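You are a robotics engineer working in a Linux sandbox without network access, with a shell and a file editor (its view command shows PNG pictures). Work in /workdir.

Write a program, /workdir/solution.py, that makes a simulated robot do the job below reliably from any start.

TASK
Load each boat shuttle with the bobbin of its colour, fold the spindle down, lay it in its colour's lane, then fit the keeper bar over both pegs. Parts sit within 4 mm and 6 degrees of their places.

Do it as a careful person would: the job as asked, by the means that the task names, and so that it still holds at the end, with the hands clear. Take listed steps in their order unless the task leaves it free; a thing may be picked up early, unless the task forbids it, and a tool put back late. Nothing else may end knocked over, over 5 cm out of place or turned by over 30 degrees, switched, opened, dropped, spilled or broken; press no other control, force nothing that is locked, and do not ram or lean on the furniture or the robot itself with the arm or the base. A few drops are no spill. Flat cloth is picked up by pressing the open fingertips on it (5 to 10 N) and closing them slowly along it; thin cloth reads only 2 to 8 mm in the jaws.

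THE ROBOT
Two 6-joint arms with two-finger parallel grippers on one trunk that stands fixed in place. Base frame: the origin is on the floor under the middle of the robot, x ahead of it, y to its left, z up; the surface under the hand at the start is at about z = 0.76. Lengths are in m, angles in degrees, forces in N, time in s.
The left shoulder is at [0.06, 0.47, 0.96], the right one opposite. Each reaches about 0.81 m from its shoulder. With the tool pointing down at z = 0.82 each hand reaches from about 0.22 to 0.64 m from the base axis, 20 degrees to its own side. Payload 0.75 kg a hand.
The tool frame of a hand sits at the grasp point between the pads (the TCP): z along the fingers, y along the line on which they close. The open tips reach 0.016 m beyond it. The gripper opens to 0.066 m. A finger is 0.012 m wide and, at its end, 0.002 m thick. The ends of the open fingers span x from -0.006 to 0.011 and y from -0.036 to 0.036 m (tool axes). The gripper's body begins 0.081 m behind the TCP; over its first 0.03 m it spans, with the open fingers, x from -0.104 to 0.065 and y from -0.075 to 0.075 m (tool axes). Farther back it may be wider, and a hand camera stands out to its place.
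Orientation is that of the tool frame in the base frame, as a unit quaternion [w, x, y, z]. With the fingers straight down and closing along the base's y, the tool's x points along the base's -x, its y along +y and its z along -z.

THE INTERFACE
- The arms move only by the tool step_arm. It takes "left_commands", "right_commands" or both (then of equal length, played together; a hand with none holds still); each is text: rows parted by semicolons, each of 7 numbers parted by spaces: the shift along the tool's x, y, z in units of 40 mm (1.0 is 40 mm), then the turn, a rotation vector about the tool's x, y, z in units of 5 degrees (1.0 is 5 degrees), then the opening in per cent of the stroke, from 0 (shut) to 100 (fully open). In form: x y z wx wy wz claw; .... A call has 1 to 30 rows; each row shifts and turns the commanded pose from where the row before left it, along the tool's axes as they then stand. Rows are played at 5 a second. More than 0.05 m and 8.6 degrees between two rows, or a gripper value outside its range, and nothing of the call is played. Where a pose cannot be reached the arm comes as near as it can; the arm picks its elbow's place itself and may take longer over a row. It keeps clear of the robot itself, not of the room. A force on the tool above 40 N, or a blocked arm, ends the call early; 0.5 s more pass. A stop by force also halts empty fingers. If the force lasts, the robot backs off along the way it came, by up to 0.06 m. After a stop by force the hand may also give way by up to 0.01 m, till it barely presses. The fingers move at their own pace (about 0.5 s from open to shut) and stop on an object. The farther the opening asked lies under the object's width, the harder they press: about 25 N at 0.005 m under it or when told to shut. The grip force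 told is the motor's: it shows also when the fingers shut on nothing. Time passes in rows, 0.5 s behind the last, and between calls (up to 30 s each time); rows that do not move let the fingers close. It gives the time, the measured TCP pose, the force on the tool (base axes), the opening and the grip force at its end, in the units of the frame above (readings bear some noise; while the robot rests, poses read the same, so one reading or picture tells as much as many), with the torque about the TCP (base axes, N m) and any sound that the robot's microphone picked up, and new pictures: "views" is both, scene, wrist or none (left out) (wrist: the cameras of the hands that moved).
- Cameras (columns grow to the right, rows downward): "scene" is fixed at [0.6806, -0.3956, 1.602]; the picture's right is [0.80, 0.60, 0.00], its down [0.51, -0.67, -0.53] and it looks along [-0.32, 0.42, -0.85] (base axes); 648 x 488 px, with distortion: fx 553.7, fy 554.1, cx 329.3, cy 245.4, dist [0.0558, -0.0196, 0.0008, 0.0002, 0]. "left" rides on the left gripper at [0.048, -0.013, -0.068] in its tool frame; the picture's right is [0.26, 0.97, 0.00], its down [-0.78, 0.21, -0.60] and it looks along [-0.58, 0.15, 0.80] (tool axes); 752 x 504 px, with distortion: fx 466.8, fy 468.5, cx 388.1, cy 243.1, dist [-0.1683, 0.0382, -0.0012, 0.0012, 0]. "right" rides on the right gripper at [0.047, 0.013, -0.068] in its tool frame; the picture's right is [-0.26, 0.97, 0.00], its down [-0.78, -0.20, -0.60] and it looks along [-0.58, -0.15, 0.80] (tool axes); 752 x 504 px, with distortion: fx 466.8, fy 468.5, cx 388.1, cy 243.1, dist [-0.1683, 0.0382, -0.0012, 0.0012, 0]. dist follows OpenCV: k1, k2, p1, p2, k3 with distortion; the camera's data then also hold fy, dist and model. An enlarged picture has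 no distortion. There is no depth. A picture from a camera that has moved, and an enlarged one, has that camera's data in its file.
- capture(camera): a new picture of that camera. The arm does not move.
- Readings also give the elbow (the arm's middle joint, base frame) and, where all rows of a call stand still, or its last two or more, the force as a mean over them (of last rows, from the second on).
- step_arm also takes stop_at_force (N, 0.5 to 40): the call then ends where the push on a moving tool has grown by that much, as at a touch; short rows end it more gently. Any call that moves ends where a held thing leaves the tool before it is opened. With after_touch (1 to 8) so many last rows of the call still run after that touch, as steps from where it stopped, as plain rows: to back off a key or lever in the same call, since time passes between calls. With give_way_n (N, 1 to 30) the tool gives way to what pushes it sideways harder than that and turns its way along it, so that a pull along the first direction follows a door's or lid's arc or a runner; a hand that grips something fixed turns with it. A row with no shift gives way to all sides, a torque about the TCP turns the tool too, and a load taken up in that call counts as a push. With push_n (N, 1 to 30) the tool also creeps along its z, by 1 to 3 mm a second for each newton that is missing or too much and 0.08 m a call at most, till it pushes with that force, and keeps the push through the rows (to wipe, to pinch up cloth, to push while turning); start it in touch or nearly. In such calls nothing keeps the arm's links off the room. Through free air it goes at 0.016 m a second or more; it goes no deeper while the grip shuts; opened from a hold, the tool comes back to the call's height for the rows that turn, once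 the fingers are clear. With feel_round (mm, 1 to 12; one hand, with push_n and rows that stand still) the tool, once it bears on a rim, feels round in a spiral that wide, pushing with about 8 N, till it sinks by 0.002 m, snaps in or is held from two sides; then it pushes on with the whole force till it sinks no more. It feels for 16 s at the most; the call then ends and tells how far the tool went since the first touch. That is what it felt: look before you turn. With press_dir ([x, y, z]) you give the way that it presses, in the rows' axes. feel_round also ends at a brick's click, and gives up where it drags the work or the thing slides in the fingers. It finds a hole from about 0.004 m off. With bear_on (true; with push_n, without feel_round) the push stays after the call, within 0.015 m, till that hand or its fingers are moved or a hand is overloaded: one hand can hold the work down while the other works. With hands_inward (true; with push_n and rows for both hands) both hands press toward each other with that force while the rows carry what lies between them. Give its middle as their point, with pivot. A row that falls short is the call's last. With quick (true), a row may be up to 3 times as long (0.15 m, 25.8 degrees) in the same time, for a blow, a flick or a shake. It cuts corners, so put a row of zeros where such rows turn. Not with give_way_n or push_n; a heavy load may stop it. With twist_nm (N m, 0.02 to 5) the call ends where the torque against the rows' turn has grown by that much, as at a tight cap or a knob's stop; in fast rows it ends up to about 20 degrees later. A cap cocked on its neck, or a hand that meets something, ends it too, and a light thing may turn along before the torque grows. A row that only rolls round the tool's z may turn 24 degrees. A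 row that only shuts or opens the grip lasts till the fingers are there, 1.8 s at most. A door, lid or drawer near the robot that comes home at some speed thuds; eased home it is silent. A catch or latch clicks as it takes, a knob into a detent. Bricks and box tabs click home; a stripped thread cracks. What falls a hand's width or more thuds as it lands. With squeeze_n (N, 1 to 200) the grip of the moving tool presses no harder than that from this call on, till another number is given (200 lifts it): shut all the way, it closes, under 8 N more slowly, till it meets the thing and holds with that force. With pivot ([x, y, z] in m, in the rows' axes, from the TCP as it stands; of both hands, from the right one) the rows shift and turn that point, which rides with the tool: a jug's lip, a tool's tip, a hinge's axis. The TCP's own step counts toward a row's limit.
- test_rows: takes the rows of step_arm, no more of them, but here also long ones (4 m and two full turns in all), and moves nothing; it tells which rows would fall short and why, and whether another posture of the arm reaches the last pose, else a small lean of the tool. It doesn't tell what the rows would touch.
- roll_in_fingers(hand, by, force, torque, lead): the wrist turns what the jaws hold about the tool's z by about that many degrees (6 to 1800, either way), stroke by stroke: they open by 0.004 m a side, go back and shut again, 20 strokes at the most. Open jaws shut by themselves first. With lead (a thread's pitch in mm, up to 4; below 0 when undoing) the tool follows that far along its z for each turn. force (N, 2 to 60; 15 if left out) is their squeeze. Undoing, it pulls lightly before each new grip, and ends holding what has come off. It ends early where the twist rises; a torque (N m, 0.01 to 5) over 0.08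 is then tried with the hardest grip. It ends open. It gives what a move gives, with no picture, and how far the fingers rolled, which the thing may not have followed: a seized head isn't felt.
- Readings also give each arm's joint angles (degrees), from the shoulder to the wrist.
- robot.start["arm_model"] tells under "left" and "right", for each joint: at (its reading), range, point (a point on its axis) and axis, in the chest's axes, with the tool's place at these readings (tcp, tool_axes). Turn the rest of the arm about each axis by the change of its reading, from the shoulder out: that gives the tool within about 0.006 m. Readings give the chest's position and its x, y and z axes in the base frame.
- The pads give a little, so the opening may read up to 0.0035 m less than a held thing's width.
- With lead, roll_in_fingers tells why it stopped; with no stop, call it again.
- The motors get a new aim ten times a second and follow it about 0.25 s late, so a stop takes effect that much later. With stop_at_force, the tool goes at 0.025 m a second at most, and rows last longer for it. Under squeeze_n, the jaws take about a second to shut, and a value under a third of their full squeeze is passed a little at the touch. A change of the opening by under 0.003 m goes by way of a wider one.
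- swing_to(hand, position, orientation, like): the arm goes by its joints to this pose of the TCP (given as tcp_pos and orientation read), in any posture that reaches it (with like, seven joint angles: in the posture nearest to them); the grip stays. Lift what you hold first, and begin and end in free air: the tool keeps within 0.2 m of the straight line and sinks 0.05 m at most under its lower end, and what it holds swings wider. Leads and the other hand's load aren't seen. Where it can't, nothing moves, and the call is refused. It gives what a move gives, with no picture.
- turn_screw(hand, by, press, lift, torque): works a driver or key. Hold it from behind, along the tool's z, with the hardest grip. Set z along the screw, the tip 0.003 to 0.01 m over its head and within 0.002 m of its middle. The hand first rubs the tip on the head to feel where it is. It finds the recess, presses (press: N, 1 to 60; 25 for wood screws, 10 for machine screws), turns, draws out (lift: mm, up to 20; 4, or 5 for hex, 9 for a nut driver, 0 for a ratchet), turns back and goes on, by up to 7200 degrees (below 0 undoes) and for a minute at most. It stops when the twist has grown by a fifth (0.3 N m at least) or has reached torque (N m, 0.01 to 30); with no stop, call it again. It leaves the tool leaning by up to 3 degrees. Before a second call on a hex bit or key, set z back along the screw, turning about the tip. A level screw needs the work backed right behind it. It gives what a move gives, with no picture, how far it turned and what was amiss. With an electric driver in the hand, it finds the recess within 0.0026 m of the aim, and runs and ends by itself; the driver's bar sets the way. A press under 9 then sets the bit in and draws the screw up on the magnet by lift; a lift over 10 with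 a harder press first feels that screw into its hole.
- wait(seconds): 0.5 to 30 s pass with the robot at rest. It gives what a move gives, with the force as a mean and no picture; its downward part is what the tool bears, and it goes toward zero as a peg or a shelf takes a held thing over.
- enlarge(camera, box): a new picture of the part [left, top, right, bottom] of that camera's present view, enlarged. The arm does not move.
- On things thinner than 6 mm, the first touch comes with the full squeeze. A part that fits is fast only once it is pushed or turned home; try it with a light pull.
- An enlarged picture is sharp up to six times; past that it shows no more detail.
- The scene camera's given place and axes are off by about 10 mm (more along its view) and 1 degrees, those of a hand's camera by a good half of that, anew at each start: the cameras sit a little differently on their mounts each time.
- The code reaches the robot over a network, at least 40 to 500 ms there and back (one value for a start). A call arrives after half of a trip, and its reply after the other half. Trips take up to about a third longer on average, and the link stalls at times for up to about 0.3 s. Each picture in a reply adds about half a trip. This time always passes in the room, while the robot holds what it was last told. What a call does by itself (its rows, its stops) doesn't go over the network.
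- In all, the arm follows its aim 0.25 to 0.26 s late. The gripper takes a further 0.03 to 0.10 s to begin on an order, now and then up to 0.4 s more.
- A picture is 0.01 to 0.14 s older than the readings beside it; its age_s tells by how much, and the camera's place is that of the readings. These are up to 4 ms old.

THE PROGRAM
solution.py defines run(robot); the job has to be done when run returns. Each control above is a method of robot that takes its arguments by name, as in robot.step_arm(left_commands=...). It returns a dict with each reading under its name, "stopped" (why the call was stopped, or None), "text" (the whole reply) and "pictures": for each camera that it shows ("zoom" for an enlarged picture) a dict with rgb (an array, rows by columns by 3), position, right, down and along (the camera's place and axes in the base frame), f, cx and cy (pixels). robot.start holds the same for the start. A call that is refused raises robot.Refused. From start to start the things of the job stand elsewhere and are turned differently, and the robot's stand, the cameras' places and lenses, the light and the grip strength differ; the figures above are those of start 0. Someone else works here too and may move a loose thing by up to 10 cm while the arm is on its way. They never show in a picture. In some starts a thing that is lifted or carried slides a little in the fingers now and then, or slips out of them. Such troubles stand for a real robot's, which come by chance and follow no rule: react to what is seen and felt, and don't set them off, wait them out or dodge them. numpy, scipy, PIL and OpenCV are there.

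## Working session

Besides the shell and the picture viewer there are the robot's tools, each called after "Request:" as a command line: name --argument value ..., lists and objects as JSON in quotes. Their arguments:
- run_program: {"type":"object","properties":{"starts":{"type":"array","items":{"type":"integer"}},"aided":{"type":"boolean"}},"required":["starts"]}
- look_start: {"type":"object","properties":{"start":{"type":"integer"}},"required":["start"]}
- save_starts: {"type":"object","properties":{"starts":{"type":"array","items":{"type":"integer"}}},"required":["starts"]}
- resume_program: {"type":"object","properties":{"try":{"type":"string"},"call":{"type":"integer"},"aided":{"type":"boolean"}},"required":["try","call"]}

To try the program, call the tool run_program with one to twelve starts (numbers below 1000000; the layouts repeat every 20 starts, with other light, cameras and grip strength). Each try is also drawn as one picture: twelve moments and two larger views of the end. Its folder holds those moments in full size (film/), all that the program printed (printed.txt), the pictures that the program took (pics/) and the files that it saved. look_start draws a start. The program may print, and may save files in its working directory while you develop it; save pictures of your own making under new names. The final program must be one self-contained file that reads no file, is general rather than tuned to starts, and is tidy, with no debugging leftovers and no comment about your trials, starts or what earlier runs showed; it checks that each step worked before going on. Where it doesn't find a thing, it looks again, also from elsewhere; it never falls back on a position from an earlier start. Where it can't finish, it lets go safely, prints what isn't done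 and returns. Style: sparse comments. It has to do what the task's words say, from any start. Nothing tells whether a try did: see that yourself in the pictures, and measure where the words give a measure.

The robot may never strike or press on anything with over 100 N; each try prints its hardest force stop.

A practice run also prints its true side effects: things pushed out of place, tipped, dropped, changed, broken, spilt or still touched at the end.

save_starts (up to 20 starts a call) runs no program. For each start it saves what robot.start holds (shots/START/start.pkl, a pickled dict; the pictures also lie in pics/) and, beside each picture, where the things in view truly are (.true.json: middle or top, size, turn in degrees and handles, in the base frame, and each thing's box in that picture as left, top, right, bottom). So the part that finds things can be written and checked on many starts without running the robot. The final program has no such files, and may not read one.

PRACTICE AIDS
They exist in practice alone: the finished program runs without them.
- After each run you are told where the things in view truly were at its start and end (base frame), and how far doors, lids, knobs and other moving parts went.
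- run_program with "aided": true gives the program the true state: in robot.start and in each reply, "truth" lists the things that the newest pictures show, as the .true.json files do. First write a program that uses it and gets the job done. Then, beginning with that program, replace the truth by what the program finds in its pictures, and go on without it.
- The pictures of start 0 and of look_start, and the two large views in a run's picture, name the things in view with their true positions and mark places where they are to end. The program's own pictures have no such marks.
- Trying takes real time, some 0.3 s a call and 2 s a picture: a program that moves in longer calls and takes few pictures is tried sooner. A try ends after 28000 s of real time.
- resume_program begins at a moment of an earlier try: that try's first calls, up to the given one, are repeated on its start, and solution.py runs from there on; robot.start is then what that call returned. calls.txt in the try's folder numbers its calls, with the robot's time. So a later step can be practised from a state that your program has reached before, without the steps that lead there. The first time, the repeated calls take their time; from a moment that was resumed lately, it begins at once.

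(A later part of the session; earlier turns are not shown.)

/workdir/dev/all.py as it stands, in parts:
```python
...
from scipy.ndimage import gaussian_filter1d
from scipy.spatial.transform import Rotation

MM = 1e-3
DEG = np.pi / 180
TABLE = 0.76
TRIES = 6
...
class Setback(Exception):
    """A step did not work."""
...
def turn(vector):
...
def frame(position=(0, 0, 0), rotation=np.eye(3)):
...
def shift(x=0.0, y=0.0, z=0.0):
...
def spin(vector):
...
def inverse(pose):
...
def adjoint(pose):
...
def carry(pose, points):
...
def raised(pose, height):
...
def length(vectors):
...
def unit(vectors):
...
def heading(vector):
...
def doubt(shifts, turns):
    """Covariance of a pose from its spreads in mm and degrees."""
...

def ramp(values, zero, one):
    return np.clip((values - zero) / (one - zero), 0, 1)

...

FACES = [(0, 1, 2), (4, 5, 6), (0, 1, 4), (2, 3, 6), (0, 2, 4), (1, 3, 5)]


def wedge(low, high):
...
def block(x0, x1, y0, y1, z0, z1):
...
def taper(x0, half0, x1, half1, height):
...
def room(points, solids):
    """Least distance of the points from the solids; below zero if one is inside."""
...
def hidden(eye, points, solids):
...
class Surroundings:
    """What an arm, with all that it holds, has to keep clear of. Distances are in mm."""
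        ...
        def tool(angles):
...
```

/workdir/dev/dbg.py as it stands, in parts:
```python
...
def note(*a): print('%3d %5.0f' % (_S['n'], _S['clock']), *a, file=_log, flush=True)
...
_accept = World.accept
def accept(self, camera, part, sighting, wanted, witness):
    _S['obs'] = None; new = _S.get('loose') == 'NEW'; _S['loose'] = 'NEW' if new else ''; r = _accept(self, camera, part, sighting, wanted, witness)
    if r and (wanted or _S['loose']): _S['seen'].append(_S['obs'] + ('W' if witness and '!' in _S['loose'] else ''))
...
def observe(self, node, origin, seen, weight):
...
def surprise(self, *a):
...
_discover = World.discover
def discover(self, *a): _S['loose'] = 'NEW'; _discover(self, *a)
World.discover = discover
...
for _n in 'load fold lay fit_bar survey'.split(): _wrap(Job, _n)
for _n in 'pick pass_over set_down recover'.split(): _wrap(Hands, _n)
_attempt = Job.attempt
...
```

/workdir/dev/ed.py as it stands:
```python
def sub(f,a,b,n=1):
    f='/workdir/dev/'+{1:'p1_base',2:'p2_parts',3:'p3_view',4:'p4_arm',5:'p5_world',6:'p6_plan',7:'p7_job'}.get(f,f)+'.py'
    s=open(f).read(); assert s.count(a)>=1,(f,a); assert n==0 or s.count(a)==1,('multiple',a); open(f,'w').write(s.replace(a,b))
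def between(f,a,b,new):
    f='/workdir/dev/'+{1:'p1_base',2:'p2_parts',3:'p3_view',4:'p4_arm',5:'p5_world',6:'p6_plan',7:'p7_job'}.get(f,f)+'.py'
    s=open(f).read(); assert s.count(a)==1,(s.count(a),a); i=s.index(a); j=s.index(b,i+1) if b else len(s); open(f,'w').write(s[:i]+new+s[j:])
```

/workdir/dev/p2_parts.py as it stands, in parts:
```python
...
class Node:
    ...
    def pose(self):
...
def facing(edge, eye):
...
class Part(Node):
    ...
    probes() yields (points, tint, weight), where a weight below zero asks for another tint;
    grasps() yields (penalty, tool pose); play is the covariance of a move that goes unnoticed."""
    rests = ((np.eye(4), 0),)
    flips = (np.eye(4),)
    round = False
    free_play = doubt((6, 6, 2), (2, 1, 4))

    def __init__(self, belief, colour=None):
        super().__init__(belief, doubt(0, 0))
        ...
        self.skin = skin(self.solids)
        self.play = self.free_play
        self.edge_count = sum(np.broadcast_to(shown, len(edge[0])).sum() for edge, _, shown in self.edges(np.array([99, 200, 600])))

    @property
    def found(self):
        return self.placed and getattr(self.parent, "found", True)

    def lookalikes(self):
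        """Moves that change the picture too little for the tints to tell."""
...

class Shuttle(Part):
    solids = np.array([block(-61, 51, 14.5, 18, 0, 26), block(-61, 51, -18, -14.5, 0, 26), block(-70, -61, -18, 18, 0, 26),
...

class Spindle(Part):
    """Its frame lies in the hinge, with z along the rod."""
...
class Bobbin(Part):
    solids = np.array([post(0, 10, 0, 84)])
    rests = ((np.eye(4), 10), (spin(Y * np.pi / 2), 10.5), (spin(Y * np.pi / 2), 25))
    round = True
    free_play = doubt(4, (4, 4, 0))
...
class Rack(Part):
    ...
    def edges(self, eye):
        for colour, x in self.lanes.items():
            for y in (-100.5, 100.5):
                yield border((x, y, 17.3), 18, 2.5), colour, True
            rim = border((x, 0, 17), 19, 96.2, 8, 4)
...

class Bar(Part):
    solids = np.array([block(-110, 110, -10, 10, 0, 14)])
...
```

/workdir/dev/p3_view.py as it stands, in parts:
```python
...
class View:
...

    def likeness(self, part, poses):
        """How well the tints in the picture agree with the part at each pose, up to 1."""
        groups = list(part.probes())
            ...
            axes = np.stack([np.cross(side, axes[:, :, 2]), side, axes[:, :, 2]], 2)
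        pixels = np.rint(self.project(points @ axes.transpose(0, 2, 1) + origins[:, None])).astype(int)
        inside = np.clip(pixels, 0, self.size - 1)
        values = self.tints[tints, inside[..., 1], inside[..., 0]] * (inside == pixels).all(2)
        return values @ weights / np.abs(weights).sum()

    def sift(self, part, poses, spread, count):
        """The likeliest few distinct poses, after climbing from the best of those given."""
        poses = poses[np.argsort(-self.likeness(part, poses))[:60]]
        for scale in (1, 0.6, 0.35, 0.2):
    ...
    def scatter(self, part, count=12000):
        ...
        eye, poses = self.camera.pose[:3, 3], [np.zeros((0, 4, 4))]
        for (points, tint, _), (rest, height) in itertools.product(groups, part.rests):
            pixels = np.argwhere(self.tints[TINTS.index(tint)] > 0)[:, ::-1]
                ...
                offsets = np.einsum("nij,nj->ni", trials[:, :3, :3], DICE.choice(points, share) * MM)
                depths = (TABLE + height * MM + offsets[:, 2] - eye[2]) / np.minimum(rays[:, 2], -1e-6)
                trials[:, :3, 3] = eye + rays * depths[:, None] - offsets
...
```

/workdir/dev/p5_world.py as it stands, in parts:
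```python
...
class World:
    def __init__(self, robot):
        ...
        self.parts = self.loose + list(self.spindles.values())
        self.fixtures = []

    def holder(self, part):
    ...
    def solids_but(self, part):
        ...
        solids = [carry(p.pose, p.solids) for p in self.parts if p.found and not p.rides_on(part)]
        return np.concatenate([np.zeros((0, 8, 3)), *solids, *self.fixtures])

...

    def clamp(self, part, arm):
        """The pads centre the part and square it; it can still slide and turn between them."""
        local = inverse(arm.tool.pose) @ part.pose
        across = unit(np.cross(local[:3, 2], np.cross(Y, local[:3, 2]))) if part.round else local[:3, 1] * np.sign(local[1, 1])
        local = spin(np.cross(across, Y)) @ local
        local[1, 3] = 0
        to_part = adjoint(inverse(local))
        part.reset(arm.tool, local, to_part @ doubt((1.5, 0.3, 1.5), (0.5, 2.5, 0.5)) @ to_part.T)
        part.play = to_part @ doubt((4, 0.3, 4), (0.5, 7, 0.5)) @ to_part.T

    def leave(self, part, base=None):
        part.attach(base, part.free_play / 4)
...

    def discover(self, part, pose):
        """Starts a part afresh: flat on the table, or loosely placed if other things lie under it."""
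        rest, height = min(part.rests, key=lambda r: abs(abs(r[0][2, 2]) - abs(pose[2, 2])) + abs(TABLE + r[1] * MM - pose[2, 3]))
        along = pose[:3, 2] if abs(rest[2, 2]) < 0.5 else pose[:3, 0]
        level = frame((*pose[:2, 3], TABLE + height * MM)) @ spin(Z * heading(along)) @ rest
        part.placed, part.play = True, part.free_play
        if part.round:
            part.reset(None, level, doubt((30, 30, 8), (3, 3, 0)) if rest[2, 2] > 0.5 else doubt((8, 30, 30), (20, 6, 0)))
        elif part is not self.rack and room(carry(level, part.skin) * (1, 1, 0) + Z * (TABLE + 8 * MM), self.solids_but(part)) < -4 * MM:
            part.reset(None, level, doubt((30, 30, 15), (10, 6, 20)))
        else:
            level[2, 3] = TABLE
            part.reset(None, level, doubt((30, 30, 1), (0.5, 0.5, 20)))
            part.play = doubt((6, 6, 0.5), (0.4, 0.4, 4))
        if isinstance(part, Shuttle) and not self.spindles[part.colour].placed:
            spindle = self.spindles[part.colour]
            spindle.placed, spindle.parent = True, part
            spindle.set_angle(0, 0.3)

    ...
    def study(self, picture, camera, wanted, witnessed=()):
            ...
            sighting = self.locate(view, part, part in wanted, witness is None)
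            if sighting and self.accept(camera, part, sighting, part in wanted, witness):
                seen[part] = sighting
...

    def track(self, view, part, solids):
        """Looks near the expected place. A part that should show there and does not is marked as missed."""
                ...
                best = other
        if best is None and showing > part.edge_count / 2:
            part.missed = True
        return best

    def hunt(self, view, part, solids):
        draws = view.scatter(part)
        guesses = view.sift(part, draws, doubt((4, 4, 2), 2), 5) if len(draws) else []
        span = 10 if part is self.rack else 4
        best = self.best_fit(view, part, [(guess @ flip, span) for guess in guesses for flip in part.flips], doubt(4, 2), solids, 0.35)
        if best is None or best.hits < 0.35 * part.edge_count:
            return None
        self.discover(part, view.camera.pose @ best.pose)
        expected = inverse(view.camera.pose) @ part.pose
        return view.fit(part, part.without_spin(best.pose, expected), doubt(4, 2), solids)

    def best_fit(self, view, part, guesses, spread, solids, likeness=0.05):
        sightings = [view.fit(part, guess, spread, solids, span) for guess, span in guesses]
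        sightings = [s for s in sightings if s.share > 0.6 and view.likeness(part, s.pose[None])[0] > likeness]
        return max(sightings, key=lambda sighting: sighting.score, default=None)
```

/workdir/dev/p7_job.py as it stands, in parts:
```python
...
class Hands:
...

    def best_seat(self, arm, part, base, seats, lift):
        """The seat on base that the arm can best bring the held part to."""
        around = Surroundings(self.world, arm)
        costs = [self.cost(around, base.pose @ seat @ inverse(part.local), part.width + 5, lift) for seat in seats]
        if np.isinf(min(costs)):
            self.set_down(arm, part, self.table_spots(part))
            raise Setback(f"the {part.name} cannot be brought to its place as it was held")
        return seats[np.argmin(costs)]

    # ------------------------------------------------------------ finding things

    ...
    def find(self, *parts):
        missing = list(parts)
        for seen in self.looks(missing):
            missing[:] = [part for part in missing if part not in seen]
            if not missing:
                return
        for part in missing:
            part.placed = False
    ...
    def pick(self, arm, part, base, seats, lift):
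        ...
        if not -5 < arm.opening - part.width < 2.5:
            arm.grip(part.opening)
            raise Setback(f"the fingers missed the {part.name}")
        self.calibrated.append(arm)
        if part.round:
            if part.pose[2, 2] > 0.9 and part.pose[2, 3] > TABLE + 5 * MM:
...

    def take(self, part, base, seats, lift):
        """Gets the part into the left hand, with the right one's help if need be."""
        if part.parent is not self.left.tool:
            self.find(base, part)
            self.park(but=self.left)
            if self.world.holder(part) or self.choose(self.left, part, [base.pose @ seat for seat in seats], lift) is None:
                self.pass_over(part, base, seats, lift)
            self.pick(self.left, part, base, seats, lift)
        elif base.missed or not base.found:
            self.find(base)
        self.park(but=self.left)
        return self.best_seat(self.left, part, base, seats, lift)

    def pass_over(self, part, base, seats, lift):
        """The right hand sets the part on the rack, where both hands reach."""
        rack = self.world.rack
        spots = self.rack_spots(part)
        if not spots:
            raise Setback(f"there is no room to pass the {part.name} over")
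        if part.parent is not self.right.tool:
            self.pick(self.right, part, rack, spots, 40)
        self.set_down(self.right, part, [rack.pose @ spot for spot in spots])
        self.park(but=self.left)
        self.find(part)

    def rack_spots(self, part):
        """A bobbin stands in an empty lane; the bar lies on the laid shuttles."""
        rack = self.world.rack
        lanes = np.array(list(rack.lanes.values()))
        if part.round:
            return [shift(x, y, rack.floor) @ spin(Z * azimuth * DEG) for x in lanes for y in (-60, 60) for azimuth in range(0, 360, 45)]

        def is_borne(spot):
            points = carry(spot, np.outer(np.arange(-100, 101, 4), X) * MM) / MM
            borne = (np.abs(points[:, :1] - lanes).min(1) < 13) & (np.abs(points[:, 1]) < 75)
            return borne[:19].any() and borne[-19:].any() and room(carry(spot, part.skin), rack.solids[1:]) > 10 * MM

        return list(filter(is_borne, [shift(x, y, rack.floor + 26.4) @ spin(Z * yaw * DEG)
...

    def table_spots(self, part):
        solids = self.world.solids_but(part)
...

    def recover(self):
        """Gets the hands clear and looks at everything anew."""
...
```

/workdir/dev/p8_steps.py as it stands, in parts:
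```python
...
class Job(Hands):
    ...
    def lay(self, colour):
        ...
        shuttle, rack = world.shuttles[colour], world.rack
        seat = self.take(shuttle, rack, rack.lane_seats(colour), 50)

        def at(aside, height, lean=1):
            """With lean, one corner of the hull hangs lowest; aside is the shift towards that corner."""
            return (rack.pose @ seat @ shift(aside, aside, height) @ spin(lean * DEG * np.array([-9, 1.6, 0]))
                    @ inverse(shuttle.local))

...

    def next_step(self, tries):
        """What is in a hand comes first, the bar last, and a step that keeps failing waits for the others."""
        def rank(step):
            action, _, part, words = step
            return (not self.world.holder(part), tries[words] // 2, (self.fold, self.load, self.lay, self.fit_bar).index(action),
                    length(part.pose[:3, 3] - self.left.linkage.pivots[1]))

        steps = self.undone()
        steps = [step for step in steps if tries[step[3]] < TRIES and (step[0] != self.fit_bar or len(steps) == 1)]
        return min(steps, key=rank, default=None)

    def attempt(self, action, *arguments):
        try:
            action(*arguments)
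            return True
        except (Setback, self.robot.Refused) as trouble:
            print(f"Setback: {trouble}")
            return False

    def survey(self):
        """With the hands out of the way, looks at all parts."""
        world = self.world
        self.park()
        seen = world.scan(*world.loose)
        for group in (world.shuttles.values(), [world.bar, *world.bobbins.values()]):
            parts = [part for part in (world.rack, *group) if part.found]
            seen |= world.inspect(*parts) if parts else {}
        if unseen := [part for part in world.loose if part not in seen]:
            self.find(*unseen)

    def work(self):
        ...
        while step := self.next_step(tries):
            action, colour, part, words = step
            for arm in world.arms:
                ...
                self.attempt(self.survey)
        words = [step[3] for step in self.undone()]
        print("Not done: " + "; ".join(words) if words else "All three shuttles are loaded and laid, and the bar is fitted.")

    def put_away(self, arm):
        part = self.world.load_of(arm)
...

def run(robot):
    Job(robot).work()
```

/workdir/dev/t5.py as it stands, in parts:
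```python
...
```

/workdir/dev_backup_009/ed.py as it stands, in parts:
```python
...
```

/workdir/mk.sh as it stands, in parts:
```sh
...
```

View /workdir/v/a.png

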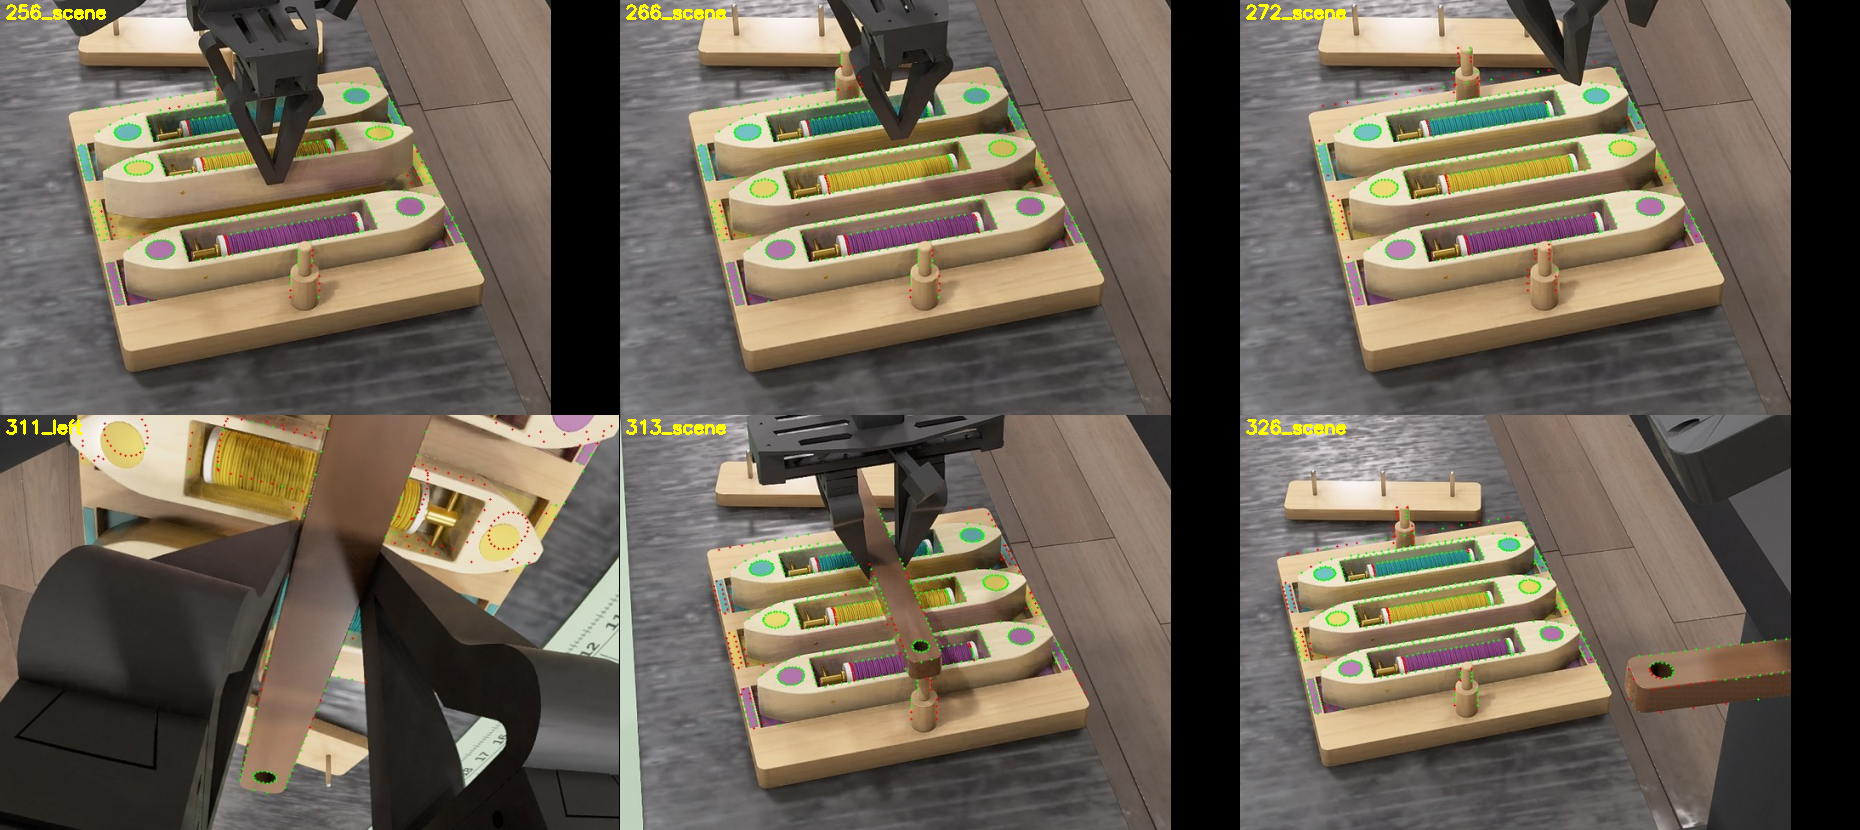

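```bash
cd /workdir && cat > dev/t6.py <<'E'
import sys; sys.argv=['x','012_start22','266']
exec(open('/workdir/dev/t5.py').read())
v=View(pictures(run,266)['zoom'],w.scene_camera,w.arm_solids(w.scene_camera))
p=inverse(w.scene_camera.pose)@w.rack.pose
print('likeness',v.likeness(w.rack,p[None]))
for g in w.rack.probes():
    class P: round=False; probes=staticmethod(lambda g=g:[g])
    print(g[1],g[2],len(g[0]),v.likeness(P,p[None]))
E
time python3 dev/t6.py; grep -l NEW runs/01[012]_*/log.txt | while read f; do awk -v f=$f '$1>30 && /NEW/ {print f, $0}' $f | cut -c1-200 | head -3; done
```

```text
diverged at 235
likeness [0.03]
purple 1 10 [-0.99]
purple 1 4 [0.5]
purple -1 6 [0.67]
yellow 1 10 [-0.99]
yellow 1 4 [0.5]
yellow -1 6 [0.67]
teal 1 10 [-0.83]
teal 1 4 [0.5]
teal -1 6 [0.83]
wood 0.7 24 [0.68]
runs/010_start3/log.txt 224   393   pic right ba[94/132 x1NEW 9.2mm 0.8d]
runs/011_start4/log.txt 307   458   pic scene ra[362/397 x12 1.4mm 0.1d] yesh[122/122 x9 1.4mm 0.6d] tesh[121/126 x1NEW 17.6mm 2.7d] push[123/123 x8 1.1mm 0.8d] ba[117/136 x10 3.0mm 0.4d] yebo[47/66 x
runs/011_start8/log.txt 252   486   pic scene ra[153/180 x12 0.8mm 0.1d] yesh[126/126 x5 0.8mm 0.5d] tesh[126/126 x6 0.9mm 0.4d] push[126/126 x6 0.9mm 0.6d] ba[129/136 x6NEW 3.1mm 4.7d] yebo[43/54 x1 
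runs/012_start21/log.txt 241   459   pic scene ra[191/236 x16 1.2mm 0.1d] yesh[124/126 x18 1.2mm 0.6d] tesh[104/126 x4NEW 1.9mm 3.0d] push[123/126 x22 1.3mm 0.6d] yebo[37/56 x8 0.8mm 0.5d] tebo[30/38 
runs/012_start22/log.txt 578  1072   pic scene ba[83/135 x0NEW 0.3mm 0.9d]
runs/012_start22/log.txt 672  1264   pic scene ba[65/109 x1NEW 2.8mm 9.5d]
runs/012_start22/log.txt 682  1281   pic scene ba[89/135 x0NEW 1.0mm 3.6d] hid:ra
runs/012_start24/log.txt 249   446   pic scene ba[105/117 x1NEW 0.2mm 0.9d]
runs/012_start28/log.txt 208   369   pic scene ra[294/318 x8 0.8mm 0.2d] yesh[107/126 x6 0.9mm 0.5d] tesh[124/126 x1!250 5.3mm 1.3d] push[120/124 x4NEW 0.9mm 2.2d] yebo[39/44 x0 0.1mm 0.3d] tebo[30/37
real	1m58.272s
user	2m48.192s
sys	0m1.438s
```

```bash
cd /workdir && awk '$1>=236 && $1<=256' runs/012_start24/log.txt | cut -c1-200; echo; awk '$1>=243 && $1<=254' runs/011_start8/log.txt | cut -c1-200; python3 - <<'E'
import pickle,glob,numpy as np
for d in sorted(glob.glob('/workdir/runs/01[012]_*')):
    rec=pickle.load(open(d+'/rec.pkl','rb')); last={}
    out=[]
    for n,(name,kw,r) in enumerate(rec):
        for t in r.get('truth') or []:
            k=t['name']; c=np.array(t['centre'])
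            if k in last and np.linalg.norm(c-last[k][0])>0.02 and abs(c[2]-last[k][0][2])<0.003 and c[2]<0.815: out.append((n,k[:22],np.round((c-last[k][0])*1000)[:2].tolist(),last[k][1]))
            last[k]=(c,n)
    print(d[14:],out[:4])
E
```

```text
236   421 stage (-2.5, 7) [-1.99 -3.02  6.82 -9.11  1.21 -0.04] [-6.3, 11.6, 1.4]
237   422 stage (2, 7) [-0.33 -0.47  7.29 -9.23  1.29  0.34] [-5.3, 12.9, 0.9]
238   425 stage (2, 3, 0.3) [ 1.21 -0.46  1.38 -3.2   0.46  0.27] [6.7, -9.9, -1.3]
239   426 stage (0.5, -0.5, 0) [ 0.7   0.28 -0.   -0.31 -0.06  0.11] [5.1, -9.4, -0.5]
240   426   pic scene ra[77/91 x0 0.8mm 0.0d] tesh[87/88 x1 0.4mm 0.1d]
240   426 held [ 0.78  0.28  0.02 -0.33 -0.04  0.12]
241   429   grip (45,) -> 45.0 0.1 tilt 1 q [55. 45. 71.  1. 64. 60.]
243   432   pic left ra[29/38 x1 0.3mm 0.0d] tesh[114/121 x1 1.3mm 0.6d]
244   432   pic scene ra[113/137 x1 0.8mm 0.1d] tesh[118/118 x2 1.4mm 0.5d]
244   432 laid [ 0.76  0.48 -0.16  0.34  0.14  0.05]
244   432 fit_bar
245   432   pic scene ra[113/137 x1 0.8mm 0.1d]
246   432   pic scene ba[125/135 x3 0.5mm 0.4d]
246   432 pass_over bar rack
246   432 pick right bar rack
249   446   pic scene ba[105/117 x1NEW 0.2mm 0.9d]
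250   448   pic right rej:ba[45/68!852] hid:ba
252   452   pic scene ba[93/135 x17!12686 20.7mm 6.6d]
253   453   pic right ba[68/91 x3 1.8mm 0.4d]
255   457   pic scene ba[103/112 x16!2017 23.5mm 0.6d]
256   459   pic right ba[69/69 x5 1.7mm 0.3d]

243   470   pic right ba[75/76 x6 1.4mm 0.3d]
244   470   pic scene ba[78/79 x6 1.1mm 1.6d]
246   474   pic right  hid:ba
247   475   settle 1 [-0.69 -0.11 -1.17]
248   476   grip (0,) -> 0.0 25.3 tilt 20 q [ 49.  28. 112. -31.  38. -82.]
249   478   grip (40,) -> 40.0 0.0 tilt 20 q [ 49.  28. 112. -31.  38. -82.]
249   478 SETBACK pick the fingers missed the bar
249   478 recover
252   486   pic scene ra[153/180 x12 0.8mm 0.1d] yesh[126/126 x5 0.8mm 0.5d] tesh[126/126 x6 0.9mm 0.4d] push[126/126 x6 0.9mm 0.6d] ba[129/136 x6NEW 3.1mm 4.7d] yebo[43/54 x1 0.1mm 0.2d] tebo[42/55 x
252   486 fit_bar
253   486   pic scene ra[138/171 x2 0.2mm 0.1d]
254   486   pic scene ba[119/136 x3 1.0mm 0.5d]
254   486 pass_over bar rack
254   486 pick right bar rack
254   486 calibrate right
010_start1 [(105, 'yarn end', [-7.0, -25.0], 105), (106, 'yarn end', [7.0, 25.0], 105), (106, 'yarn end', [-7.0, -25.0], 106), (107, 'yarn end', [7.0, 25.0], 106)]
010_start10 [(233, 'yarn end', [-7.0, -25.0], 233), (234, 'yarn end', [7.0, 25.0], 233), (234, 'yarn end', [-7.0, -25.0], 234), (235, 'yarn end', [7.0, 25.0], 234)]
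010_start17 []
010_start2 [(230, 'yarn end', [-7.0, -25.0], 230)]
010_start3 [(68, 'shuttle rack', [5.0, 23.0], 67), (223, 'yarn end', [-7.0, -25.0], 223), (224, 'yarn end', [7.0, 25.0], 223), (224, 'yarn end', [-7.0, -25.0], 224)]
010_start4 [(221, 'yarn end', [-7.0, -25.0], 221), (222, 'yarn end', [7.0, 25.0], 221), (222, 'yarn end', [-7.0, -25.0], 222), (223, 'yarn end', [7.0, 25.0], 222)]
010_start6 [(232, 'yarn end', [-7.0, -25.0], 232), (233, 'yarn end', [7.0, 25.0], 232), (233, 'yarn end', [-7.0, -25.0], 233), (236, 'yarn end', [7.0, 25.0], 233)]
010_start7 [(226, 'yarn end', [-6.0, -25.0], 226), (227, 'yarn end', [6.0, 25.0], 226)]
011_start11 []
011_start12 [(238, 'yarn end', [-7.0, -25.0], 238)]
011_start13 []
011_start14 [(266, 'yarn end', [-7.0, -25.0], 266), (267, 'yarn end', [7.0, 25.0], 266), (267, 'yarn end', [-7.0, -25.0], 267), (268, 'yarn end', [7.0, 25.0], 267)]
011_start15 [(244, 'yarn end', [-6.0, -25.0], 244)]
011_start16 []
011_start18 []
011_start3 [(10, 'yarn end', [-7.0, -25.0], 10), (11, 'yarn end', [7.0, 25.0], 10), (11, 'yarn end', [-7.0, -25.0], 11), (12, 'yarn end', [7.0, 25.0], 11)]
011_start4 [(13, 'yarn end', [-7.0, -25.0], 13), (14, 'yarn end', [7.0, 25.0], 13), (14, 'yarn end', [-7.0, -25.0], 14), (15, 'yarn end', [7.0, 25.0], 14)]
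011_start6 [(19, 'yarn end', [-7.0, -25.0], 19), (20, 'yarn end', [7.0, 25.0], 19), (20, 'yarn end', [-7.0, -25.0], 20), (21, 'yarn end', [7.0, 25.0], 20)]
011_start8 [(245, 'keeper bar', [-32.0, -76.0], 244)]
011_start9 [(16, 'yarn end', [-6.0, -25.0], 16), (17, 'yarn end', [6.0, 25.0], 16), (17, 'yarn end', [-6.0, -25.0], 17), (18, 'yarn end', [6.0, 25.0], 17)]
012_start20 []
012_start21 [(136, 'yarn end', [-7.0, -25.0], 136), (137, 'yarn end', [7.0, 25.0], 136)]
012_start22 [(21, 'shuttle rack', [-29.0, 6.0], 20), (275, 'yarn end', [-6.0, -25.0], 275), (276, 'yarn end', [6.0, 25.0], 275), (276, 'yarn end', [-6.0, -25.0], 276)]
012_start23 [(240, 'yarn end', [-7.0, -25.0], 240), (241, 'yarn end', [7.0, 25.0], 240), (241, 'yarn end', [-7.0, -25.0], 241), (242, 'yarn end', [7.0, 25.0], 241)]
012_start24 [(248, 'keeper bar', [-12.0, -26.0], 247), (249, 'keeper bar', [-18.0, -43.0], 248)]
012_start25 []
012_start26 [(244, 'yarn end', [-6.0, -25.0], 244), (245, 'yarn end', [6.0, 25.0], 244), (245, 'yarn end', [-6.0, -25.0], 245), (246, 'yarn end', [6.0, 25.0], 245)]
012_start27 [(249, 'yarn end', [-7.0, -25.0], 249), (250, 'yarn end', [7.0, 25.0], 249), (250, 'yarn end', [-7.0, -25.0], 250), (251, 'yarn end', [7.0, 25.0], 250)]
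012_start28 []
012_start33 []
```

```bash
cd /workdir && cp -r dev dev_backup_012 && cd dev && python3 - <<'E'
from ed import *
# likeness ignores probes hidden by known things
sub(3,'''    def likeness(self, part, poses):
        """How well the tints in the picture agree with the part at each pose, up to 1."""''','''    def likeness(self, part, poses, solids=NOTHING):
        """How well the tints agree with the part at each pose, up to 1; but for what the solids hide of the first."""''')
sub(3,'''        pixels = np.rint(self.project(points @ axes.transpose(0, 2, 1) + origins[:, None])).astype(int)
        inside = np.clip(pixels, 0, self.size - 1)
        values = self.tints[tints, inside[..., 1], inside[..., 0]] * (inside == pixels).all(2)
        return values @ weights / np.abs(weights).sum()

    def sift(self, part, poses, spread, count):
        """The likeliest few distinct poses, after climbing from the best of those given."""
        poses = poses[np.argsort(-self.likeness(part, poses))[:60]]''','''        places = points @ axes.transpose(0, 2, 1) + origins[:, None]
        pixels = np.rint(self.project(places)).astype(int)
        inside = np.clip(pixels, 0, self.size - 1)
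        values = self.tints[tints, inside[..., 1], inside[..., 0]] * (inside == pixels).all(2)
        return values @ (weights * ~hidden(np.zeros(3), places[0], solids)) / np.abs(weights).sum()

    def sift(self, part, poses, spread, count):
        """The likeliest few distinct poses, after climbing from the best of those given."""
        poses = poses[np.argsort(-self.likeness(part, poses))[:60]]''')
sub(1,'''FACES = [(0, 1, 2), (4, 5, 6), (0, 1, 4), (2, 3, 6), (0, 2, 4), (1, 3, 5)]
''','''FACES = [(0, 1, 2), (4, 5, 6), (0, 1, 4), (2, 3, 6), (0, 2, 4), (1, 3, 5)]
NOTHING = np.zeros((0, 8, 3))
''')
sub(5,'np.concatenate([np.zeros((0, 8, 3)), *solids, *self.fixtures])','np.concatenate([NOTHING, *solids, *self.fixtures])')
sub(5,'view.likeness(part, s.pose[None])[0] > likeness','view.likeness(part, s.pose[None], solids)[0] > likeness')
sub(2,'''        for colour, x in self.lanes.items():
            yield lattice((x - 9, x + 9), (-85, -40, 0, 40, 85), (12,)), colour, 1
''','''        laid = [node.colour for node in self.belief.nodes if node.parent is self and isinstance(node, Shuttle)]
        for colour, x in self.lanes.items():
            felt, dots = lattice((x - 9, x + 9), (-85, -40, 0, 40, 85), (12,)), lattice((x - 3, x + 3), (-77, -71, 71, 77), (36,))
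            yield dots if colour in laid else felt, colour, 1
''')
# poor fits may not surprise
sub(5,'''        if best is None and showing > part.edge_count / 2:
''','''        if best and (best.share < 0.75 or best.hits < part.edge_count / 5) and self.surprises(best, part, view.camera):
            best = None
        if best is None and showing > part.edge_count / 2:
''')
between(5,'    def accept(self, camera','    def track(self','''    def surprises(self, sighting, part, camera):
        return self.belief.surprise(part, camera, sighting.pose, sighting.weight) > 30

    def accept(self, camera, part, sighting, wanted, witness, seen):
        """A surprise means that the part or its base has moved or, if the scene camera denies that, that the arm is ill calibrated."""
        for boost in (1, 4, 16):
            if not self.surprises(sighting, part, camera):
                break
            if witness and sighting.share < 0.8 or not wanted and (sighting.hits < 60 or camera is not self.scene_camera):
                return False
            for other in self.parts:
                if part.rides_on(other) and other not in seen:
                    other.loosen(other.play * boost)
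            if witness:
                self.belief.observe(part, self.scene_camera, witness.pose, witness.weight)
                next(arm for arm in self.arms if arm.camera is camera).distrust(boost)
        self.belief.observe(part, camera, sighting.pose, sighting.weight)
        return True

''')
sub(5,'self.accept(camera, part, sighting, part in wanted, witness):','self.accept(camera, part, sighting, part in wanted, witness, seen):')
sub('dbg','def accept(self, camera, part, sighting, wanted, witness):','def accept(self, camera, part, sighting, wanted, witness, seen):')
sub('dbg','r = _accept(self, camera, part, sighting, wanted, witness)','r = _accept(self, camera, part, sighting, wanted, witness, seen)')
E
grep -n "surprise" p*.py dbg.py | cut -c1-150
```

```text
p2_parts.py:27:    def surprise(self, node, origin, seen, weight):
p5_world.py:117:    def surprises(self, sighting, part, camera):
p5_world.py:118:        return self.belief.surprise(part, camera, sighting.pose, sighting.weight) > 30
p5_world.py:121:        """A surprise means that the part or its base has moved or, if the scene camera denies that, that the arm is ill calibrated.""
p5_world.py:123:            if not self.surprises(sighting, part, camera):
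p5_world.py:151:        if best and (best.share < 0.75 or best.hits < part.edge_count / 5) and self.surprises(best, part, view.camera):
dbg.py:51:    e = self.relation(node, origin)[0]; chi = _surprise(self, node, origin, seen, weight); d = untwist(inverse(e) @ seen); b = _sightings.ge
dbg.py:55:_surprise = Belief.surprise
dbg.py:56:def surprise(self, *a):
dbg.py:57:    c = _surprise(self, *a)
dbg.py:60:Belief.surprise = surprise
```

```bash
cd /workdir/dev && python3 - <<'E'
from ed import *
# ---- parts
sub(2,'''    grasps() yields (penalty, tool pose); play is the covariance of a move that goes unnoticed."""
    rests = ((np.eye(4), 0),)
    flips = (np.eye(4),)
    round = False
''','''    grasps() yields (penalty, tool pose); play is the covariance of a move that goes unnoticed.
    lying is its pose over a spot on the table, and rests are those in which it may be found."""
    lying = np.eye(4)
    rests = flips = (np.eye(4),)
    quarter, quarters = 0, (0,)
    round = False
''')
sub(2,'''        self.play = self.free_play
        self.edge_count = sum(np.broadcast_to(shown, len(edge[0])).sum() for edge, _, shown in self.edges(np.array([99, 200, 600])))

''','''        self.play = self.free_play

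    @property
    def edge_count(self):
        eye = np.array([99, 200, 600]) @ self.lying[:3, :3]
        return sum(np.broadcast_to(shown, len(edge[0])).sum() for edge, _, shown in self.edges(eye))

''')
between(2,'class Shuttle(Part):','class Spindle(Part):','''class Beam(Part):
    """A long part. After a fall it may lie rolled over by some quarter turns."""

    def rolled(self, angle):
        lift = np.abs([np.sin(angle * DEG), np.cos(angle * DEG)]) @ self.section / 2
        return shift(z=lift) @ spin(X * angle * DEG) @ shift(z=-self.section[1] / 2)

    lying = property(lambda self: self.rolled(90 * self.quarter))
    rests = property(lambda self: [raised(self.lying, height) for height in self.levels])
    flips = property(lambda self: [inverse(self.lying) @ half @ self.lying for half in HALF_TURNS])
    width = property(lambda self: self.section[self.quarter % 2])
    height = property(lambda self: self.section[1 - self.quarter % 2])
    opening = property(lambda self: max(self.width + 12, 40))

    def toppling(self):
        """Its pose on an edge, from which it falls a quarter turn back."""
        return self.rolled(90 * self.quarter - min(np.arctan2(self.width, self.height) / DEG + 10, 54))

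    def grasps(self):
        bites = [8] if self.quarter else [self.bite, 8]
        for x, tilt, azimuth, bite in itertools.product((0, -26, 26, -50, 50), (0, -10, 10, -20, 20, -28), (0, 180), bites):
            yield (abs(tilt) / 3 + (x / 12) ** 2 + 15 * bites.index(bite),
                   inverse(self.lying) @ pinch(x, self.height - bite, azimuth, tilt))

    def own(self, points):
        """Points given over the spot that it lies on, in its own frame."""
        return carry(inverse(self.lying), points * MM) / MM

    def probes(self):
        along, middle, aside = np.linspace(-0.75, 0.75, 7) * self.half, self.height / 2, self.width / 2 + self.height / 3 + 4
        yield self.own(np.r_[lattice(along, (-5, 5), (self.height,)), lattice((6 - self.half, self.half - 6), (-2, 2), (middle,))]), self.tint, 1
        yield self.own(np.r_[lattice(along, (-aside, aside), (middle,)), lattice((-9 - self.half, 9 + self.half), (-4, 4), (middle,))]), self.tint, -1


class Shuttle(Beam):
    solids = np.array([block(-61, 51, 14.5, 18, 0, 26), block(-61, 51, -18, -14.5, 0, 26), block(-70, -61, -18, 18, 0, 26),
                       block(51, 70, -18, 18, 0, 26), taper(70, 18, 95, 5, 26), taper(-95, 5, -70, 18, 26)])
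    half, section, bite, tint = 95, (36, 26), 15, "wood"
    levels, quarters = (0, 15), (0, 1, 2)
    hinge = shift(-52, 0, 16)

    def edges(self, eye):
        deck_shows = unit(eye - 26 * Z)[2] > 0.2
        for x in (-74, 74):
            yield ring(x, 26.4, 8.1), self.colour, deck_shows
        yield border((-5.05, 0, 26), 55.25, 14), "dark", deck_shows
        xs = np.r_[np.arange(2, 55, 6), 66, 75, 83, 91]
        widths = np.r_[np.full(9, 17.9), 17.5, 15.05, 11.3, 6]
        slopes = np.r_[np.zeros(9), .16, .37, .56, .72]
        for end, side, z in itertools.product((1, -1), (1, -1), (26, 0) if self.quarter else (26,)):
            normals = unit(np.c_[end * slopes, np.full(len(xs), side), 0 * xs])
            edge = np.c_[end * xs, side * widths, np.full(len(xs), z)], normals, np.cross(Z, normals)
            yield edge, "any", facing(edge, eye) * np.sign((eye[2] - z) * (z - 13)) < -0.03

    def probes(self):
        if self.quarter:
            yield from super().probes()
            return
        for x in (-74, 74):
            yield np.r_[ring(x, 26, 2, 2)[0], ring(x, 26, 5.5, 6)[0]], self.colour, 1
            yield ring(x, 26, 11, 8)[0], self.colour, -0.7
        yield np.r_[lattice((-88, -63, 57, 88), (0,), (26,)), lattice((-45, -15, 15, 45), (-16, 16), (26,))], "wood", 0.7


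''')
sub(2,'''    rests = ((np.eye(4), 10), (spin(Y * np.pi / 2), 10.5), (spin(Y * np.pi / 2), 25))
''','''    rests = (shift(z=10), shift(z=10.5) @ spin(Y * np.pi / 2), shift(z=25) @ spin(Y * np.pi / 2))
''')
between(2,'class Bar(Part):',None,'''class Bar(Beam):
    solids = np.array([block(-110, 110, -10, 10, 0, 14)])
    half, section, bite, tint = 110, (20, 14), 11, "brown"
    levels, quarters = (0, 18, 36), (0, 1)

    def lookalikes(self):
        return [shift(x) for x in (-6, -3, 3, 6)]

    def edges(self, eye):
        for x in Rack.pegs:
            yield ring(x, 14, 4.9, 16), "any", not (self.quarter or isinstance(self.parent, Rack))
        for z, step, least in ((self.height - 0.2, 5, -1), (0.2, 14, 0.15)):
            points, *directions = border((0, 0, z), 110, self.width / 2, step, 4)
            edge = self.own(points), *(directions @ self.lying[:3, :3])
            yield edge, "any", facing(edge, eye) > least
''')
# ---- view
sub(3,'for (points, tint, _), (rest, height) in itertools','for (points, tint, _), rest in itertools')
sub(3,'(TABLE + height * MM + offsets[:, 2] - eye[2])','(TABLE + rest[2, 3] + offsets[:, 2] - eye[2])')
# ---- world
sub(5,'''        self.fixtures = []
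''','''        self.fixtures, self.bench, self.upset = [], [], False
''')
between(5,'    def clamp(self','    def leave(self','''    def clamp(self, part, arm):
        """The pads centre the part and square it; it can still slide and turn between them."""
        local = inverse(arm.tool.pose) @ part.pose @ inverse(part.lying)
        across = unit(np.cross(local[:3, 2], np.cross(Y, local[:3, 2]))) if part.round else local[:3, 1] * np.sign(local[1, 1])
        local = spin(np.cross(across, Y)) @ local
        local[1, 3] = 0
        local = local @ part.lying
        part.reset(arm.tool, local, seen_from(local, doubt((1.5, 0.3, 1.5), (0.5, 2.5, 0.5))))
        part.play = seen_from(local, doubt((4, 0.3, 4), (0.5, 7, 0.5)))

''')
sub(1,'''def ramp(values''','''def seen_from(pose, spread):
    """The covariance of a frame, for another that rides on it at pose."""
    return adjoint(inverse(pose)) @ spread @ adjoint(inverse(pose)).T


def ramp(values''')
between(5,'    def discover(self','        if isinstance(part, Shuttle) and not','''    def discover(self, part, pose):
        """Starts a part afresh: flat on the table, or loosely placed if other things lie under it."""
        rest = min(part.rests, key=lambda rest: abs(abs(rest[2, 2]) - abs(pose[2, 2])) + abs(TABLE + rest[2, 3] - pose[2, 3]))
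        standing = rest[2, 2] > 0.5
        level = spin(Z * heading(pose[:3, 2 if part.round and not standing else 0])) @ rest
        level[:3, 3] = *pose[:2, 3], TABLE + rest[2, 3]
        part.placed, part.play = True, part.free_play
        if part.round:
            part.reset(None, level, doubt((30, 30, 8), (3, 3, 0)) if standing else doubt((8, 30, 30), (20, 6, 0)))
        elif part is not self.rack and room(carry(level, part.skin) * (1, 1, 0) + Z * (TABLE + 8 * MM), self.solids_but(part)) < -4 * MM:
            part.reset(None, level, seen_from(part.lying, doubt((30, 30, 15), (10, 6, 20))))
        else:
            level[2, 3] = TABLE + part.lying[2, 3]
            part.reset(None, level, seen_from(part.lying, doubt((30, 30, 1), (0.5, 0.5, 20))))
            part.play = seen_from(part.lying, doubt((6, 6, 0.5), (0.4, 0.4, 4)))
        if not self.upset:
            self.bench.append(carry(level, part.skin)[:, :2])
''')
between(5,'    def hunt(self','    def best_fit(self','''    def hunt(self, view, part, solids):
        """Looks all over the picture; once something has gone wrong, also for the part overturned."""
        before, finds = part.quarter, {}
        for quarter in part.quarters if self.upset else (0,):
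            part.quarter, draws = quarter, None
            draws = view.scatter(part)
            guesses = view.sift(part, draws, doubt((4, 4, 2), 2), 5) if len(draws) else []
            guesses = [(guess @ flip, 10 if part is self.rack or quarter else 4) for guess in guesses for flip in part.flips]
            best = self.best_fit(view, part, guesses, doubt(4, 2), solids, 0.35)
            if best and best.hits >= 0.35 * part.edge_count and not (
                    quarter and room(carry(view.camera.pose @ best.pose, part.skin), self.solids_but(part)) < -6 * MM):
                finds[quarter] = best
        part.quarter = max(finds, key=lambda quarter: finds[quarter].score, default=before)
        if not finds:
            return None
        self.discover(part, view.camera.pose @ finds[part.quarter].pose)
        expected = inverse(view.camera.pose) @ part.pose
        return view.fit(part, part.without_spin(finds[part.quarter].pose, expected), doubt(4, 2), solids)

''')
sub(5,'part.quarter, draws = quarter, None','part.quarter = quarter')
# ---- hands
between(7,'    def best_seat(self','    # ------------------------------------------------------------ finding','''    def best_seat(self, arm, part, base, seats, lift):
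        """The seat on base that the arm can best bring the held part to."""
        around = Surroundings(self.world, arm)
        costs = [self.cost(around, base.pose @ seat @ inverse(part.local), part.width + 5, lift) for seat in seats]
        if np.isinf(min(costs)):
            self.put_away(arm)
            raise Setback(f"the {part.name} cannot be brought to its place as it was held")
        return seats[np.argmin(costs)]

''')
sub(7,'''            arm.grip(part.opening)
            raise Setback(f"the fingers missed''','''            arm.grip(part.opening)
            world.leave(part)
            part.placed = False
            raise Setback(f"the fingers missed''')
between(7,'    def take(self','    def rack_spots(self','''    def take(self, part, base, seats, lift):
        """Gets the part upright into the left hand, with the right one's help if need be."""
        self.find(*[p for p in (base, part) if p.missed or not p.found or not self.world.holder(part)])
        for _ in range(4):
            if part.quarter:
                self.turn_up(part)
        if part.quarter:
            raise Setback(f"the {part.name} stays overturned")
        self.park(but=self.left)
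        if part.parent is not self.left.tool:
            if self.world.holder(part) or self.choose(self.left, part, [base.pose @ seat for seat in seats], lift) is None:
                self.pass_over(part)
            self.pick(self.left, part, base, seats, lift)
        return self.best_seat(self.left, part, base, seats, lift)

    def turn_up(self, part):
        """Lets an overturned part topple on the table, by a quarter turn."""
        arm = self.world.holder(part)
        if arm is None:
            arm = self.right if self.choose(self.left, part, [part.pose], 40) is None else self.left
            self.pick(arm, part, part, [np.eye(4)], 40)
        self.set_down(arm, part, self.table_spots(part, part.toppling()))
        part.placed = False
        self.find(part)

    def pass_over(self, part):
        """The right hand sets the part on the rack, where both hands reach."""
        rack, spots = self.world.rack, self.rack_spots(part)
        if not spots or isinstance(part, Shuttle):
            raise Setback(f"the left hand finds no grasp on the {part.name}")
        if part.parent is not self.right.tool:
            self.pick(self.right, part, rack, spots, 40)
        self.set_down(self.right, part, [rack.pose @ spot for spot in spots])
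        self.park(but=self.left)
        self.find(part)

''')
between(7,'    def table_spots(self','    def recover(self','''    def table_spots(self, part, rest):
        """Free places amid those where parts first lay."""
        bench, solids = ConvexHull(np.concatenate(self.world.bench)), self.world.solids_but(part)
        places = lattice(*[np.arange(low, high, 0.025) for low, high in zip(bench.min_bound, bench.max_bound)], (TABLE,))
        spots = [frame(place) @ spin(Z * yaw * DEG) @ rest for place in places for yaw in range(0, 360, 30)]
        corners = [carry(spot, part.solids).reshape(-1, 3)[:, :2] for spot in spots]
        return [spot for spot, points in zip(spots, corners) if (points @ bench.equations[:, :2].T + bench.equations[:, 2]).max() < 10 * MM
                and room(carry(spot, part.skin), solids) > 15 * MM]

    def set_down(self, arm, part, spots):
        self.park(but=arm)
        around = Surroundings(self.world, arm)
        costs = [self.cost(around, raised(spot @ inverse(part.local), 4), part.width + 9, 40)
                 + 40 * length(spot[:3, 3] - self.left.linkage.pivots[1]) for spot in spots]
        if np.isinf(min(costs, default=np.inf)):
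            raise Setback(f"there is no room to set the {part.name} down")
        spot = spots[np.argmin(costs)]
        self.travel(arm, raised(spot @ inverse(part.local), 30))
        self.watch(arm, part)
        arm.go(raised(spot @ inverse(part.local), 6), pace=12)
        arm.go(raised(spot @ inverse(part.local), -0.5), pace=5, free=False)
        self.release(arm, part)

    def put_away(self, arm):
        part = self.world.load_of(arm)
        self.set_down(arm, part, self.table_spots(part, part.lying))

    def release(self, arm, part, base=None):
        """If one finger lies over the part, the hand first draws off level, which helps the part to topple."""
        self.check_hold(arm)
        arm.grip(part.width + 9)
        self.world.leave(part, base)
        if abs(arm.tool.pose[2, 1]) > 0.5:
            arm.go(frame(-35 * MM * unit(arm.tool.pose[:3, 2] * (1, 1, 0))) @ arm.tool.pose, pace=7)
        arm.go(backed(arm.tool.pose, 50), pace=14)

''')
sub(7,'''        world = self.world
        for arm in world.arms:
            with suppress(Setback):''','''        world = self.world
        world.upset = True
        for arm in world.arms:
            with suppress(Setback):''')
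sub(1,'from scipy.spatial.transform','from scipy.spatial import ConvexHull\nfrom scipy.spatial.transform')
# ---- job
S='p8_steps'
sub(S,'''        seat = self.take(shuttle, rack, rack.lane_seats(colour), 50)
''','''        seat = self.take(shuttle, rack, rack.lane_seats(colour), 50)
        others = [carry(p.pose, p.solids) for p in world.loose if p.found and p is not rack and not world.holder(p)]
        if room(carry(rack.pose @ seat, shuttle.skin), np.concatenate([NOTHING, *others])) < 0:
            self.put_away(arm)
            raise Setback(f"something lies in the {colour} lane")
''')
between(S,'    def next_step(self','    def attempt(self','''    def next_step(self, tries):
        """What is in a hand comes first and the bar last; a step that keeps failing waits for the others.
        Things are taken in an order in which none is carried over the others."""
        def rank(step):
            action, _, part, words = step
            towards = self.world.rack.pose[:3, 3] if action == self.lay else self.left.linkage.pivots[1]
            return (not self.world.holder(part), tries[words] // 2, (self.fold, self.load, self.lay, self.fit_bar).index(action),
                    length(part.pose[:3, 3] - towards))

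        steps = self.undone()
        if not steps or steps[-1][0] != self.fit_bar:
            return None
        return min([step for step in steps[:-1] or steps if tries[step[3]] < TRIES], key=rank, default=None)

    def perform(self, action, colour, part):
        for arm in self.world.arms:
            if self.world.load_of(arm) not in (None, part):
                self.put_away(arm)
        action(colour)

''')
between(S,'            action, colour, part, words = step','        words = [step[3]','''            tries[step[3]] += 1
            if not self.attempt(self.perform, *step[:3]):
                any(self.attempt(self.recover) for _ in range(2))
            if not self.next_step(tries):
                for arm in world.arms:
                    any(not world.load_of(arm) or self.attempt(self.put_away, arm) for _ in range(3))
                self.attempt(self.survey)
''')
between(S,'    def put_away(self','def run(robot)','\n')
sub(S,'''        if unseen := [part for part in world.loose if part not in seen]:
            self.find(*unseen)
''','''        self.find(*[part for part in world.loose if part not in seen])
''')
sub(7,'''        missing = list(parts)
        for seen in self.looks(missing):
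            missing[:] = [part for part in missing if part not in seen]
            if not missing:
                return
''','''        missing = list(parts)
        for seen in itertools.chain([{}], self.looks(missing)):
            missing[:] = [part for part in missing if part not in seen]
            if not missing:
                return
''')
sub('dbg',"'pick pass_over set_down recover'","'pick pass_over set_down recover turn_up'")
sub('dbg',"_S['loose'] = 'NEW'; _discover(self, *a)","_S['loose'] = 'NEW'; _discover(self, *a); a[0].quarter and note('OVERTURNED', a[0].name, a[0].quarter)")
E
cd .. && ./mk.sh && tail -32 dev/p8_steps.py
```

```text
1861 solution.py
            print(f"Setback: {trouble}")
            return False

    def survey(self):
        """With the hands out of the way, looks at all parts."""
        world = self.world
        self.park()
        seen = world.scan(*world.loose)
        for group in (world.shuttles.values(), [world.bar, *world.bobbins.values()]):
            parts = [part for part in (world.rack, *group) if part.found]
            seen |= world.inspect(*parts) if parts else {}
        self.find(*[part for part in world.loose if part not in seen])

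    def work(self):
        world, tries = self.world, Counter()
        self.attempt(self.survey)
        for arm in (self.right, self.left):
            self.attempt(self.calibrate, arm)
        while step := self.next_step(tries):
            tries[step[3]] += 1
            if not self.attempt(self.perform, *step[:3]):
                any(self.attempt(self.recover) for _ in range(2))
            if not self.next_step(tries):
                for arm in world.arms:
                    any(not world.load_of(arm) or self.attempt(self.put_away, arm) for _ in range(3))
                self.attempt(self.survey)
        words = [step[3] for step in self.undone()]
        print("Not done: " + "; ".join(words) if words else "All three shuttles are loaded and laid, and the bar is fitted.")


def run(robot):
    Job(robot).work()
```

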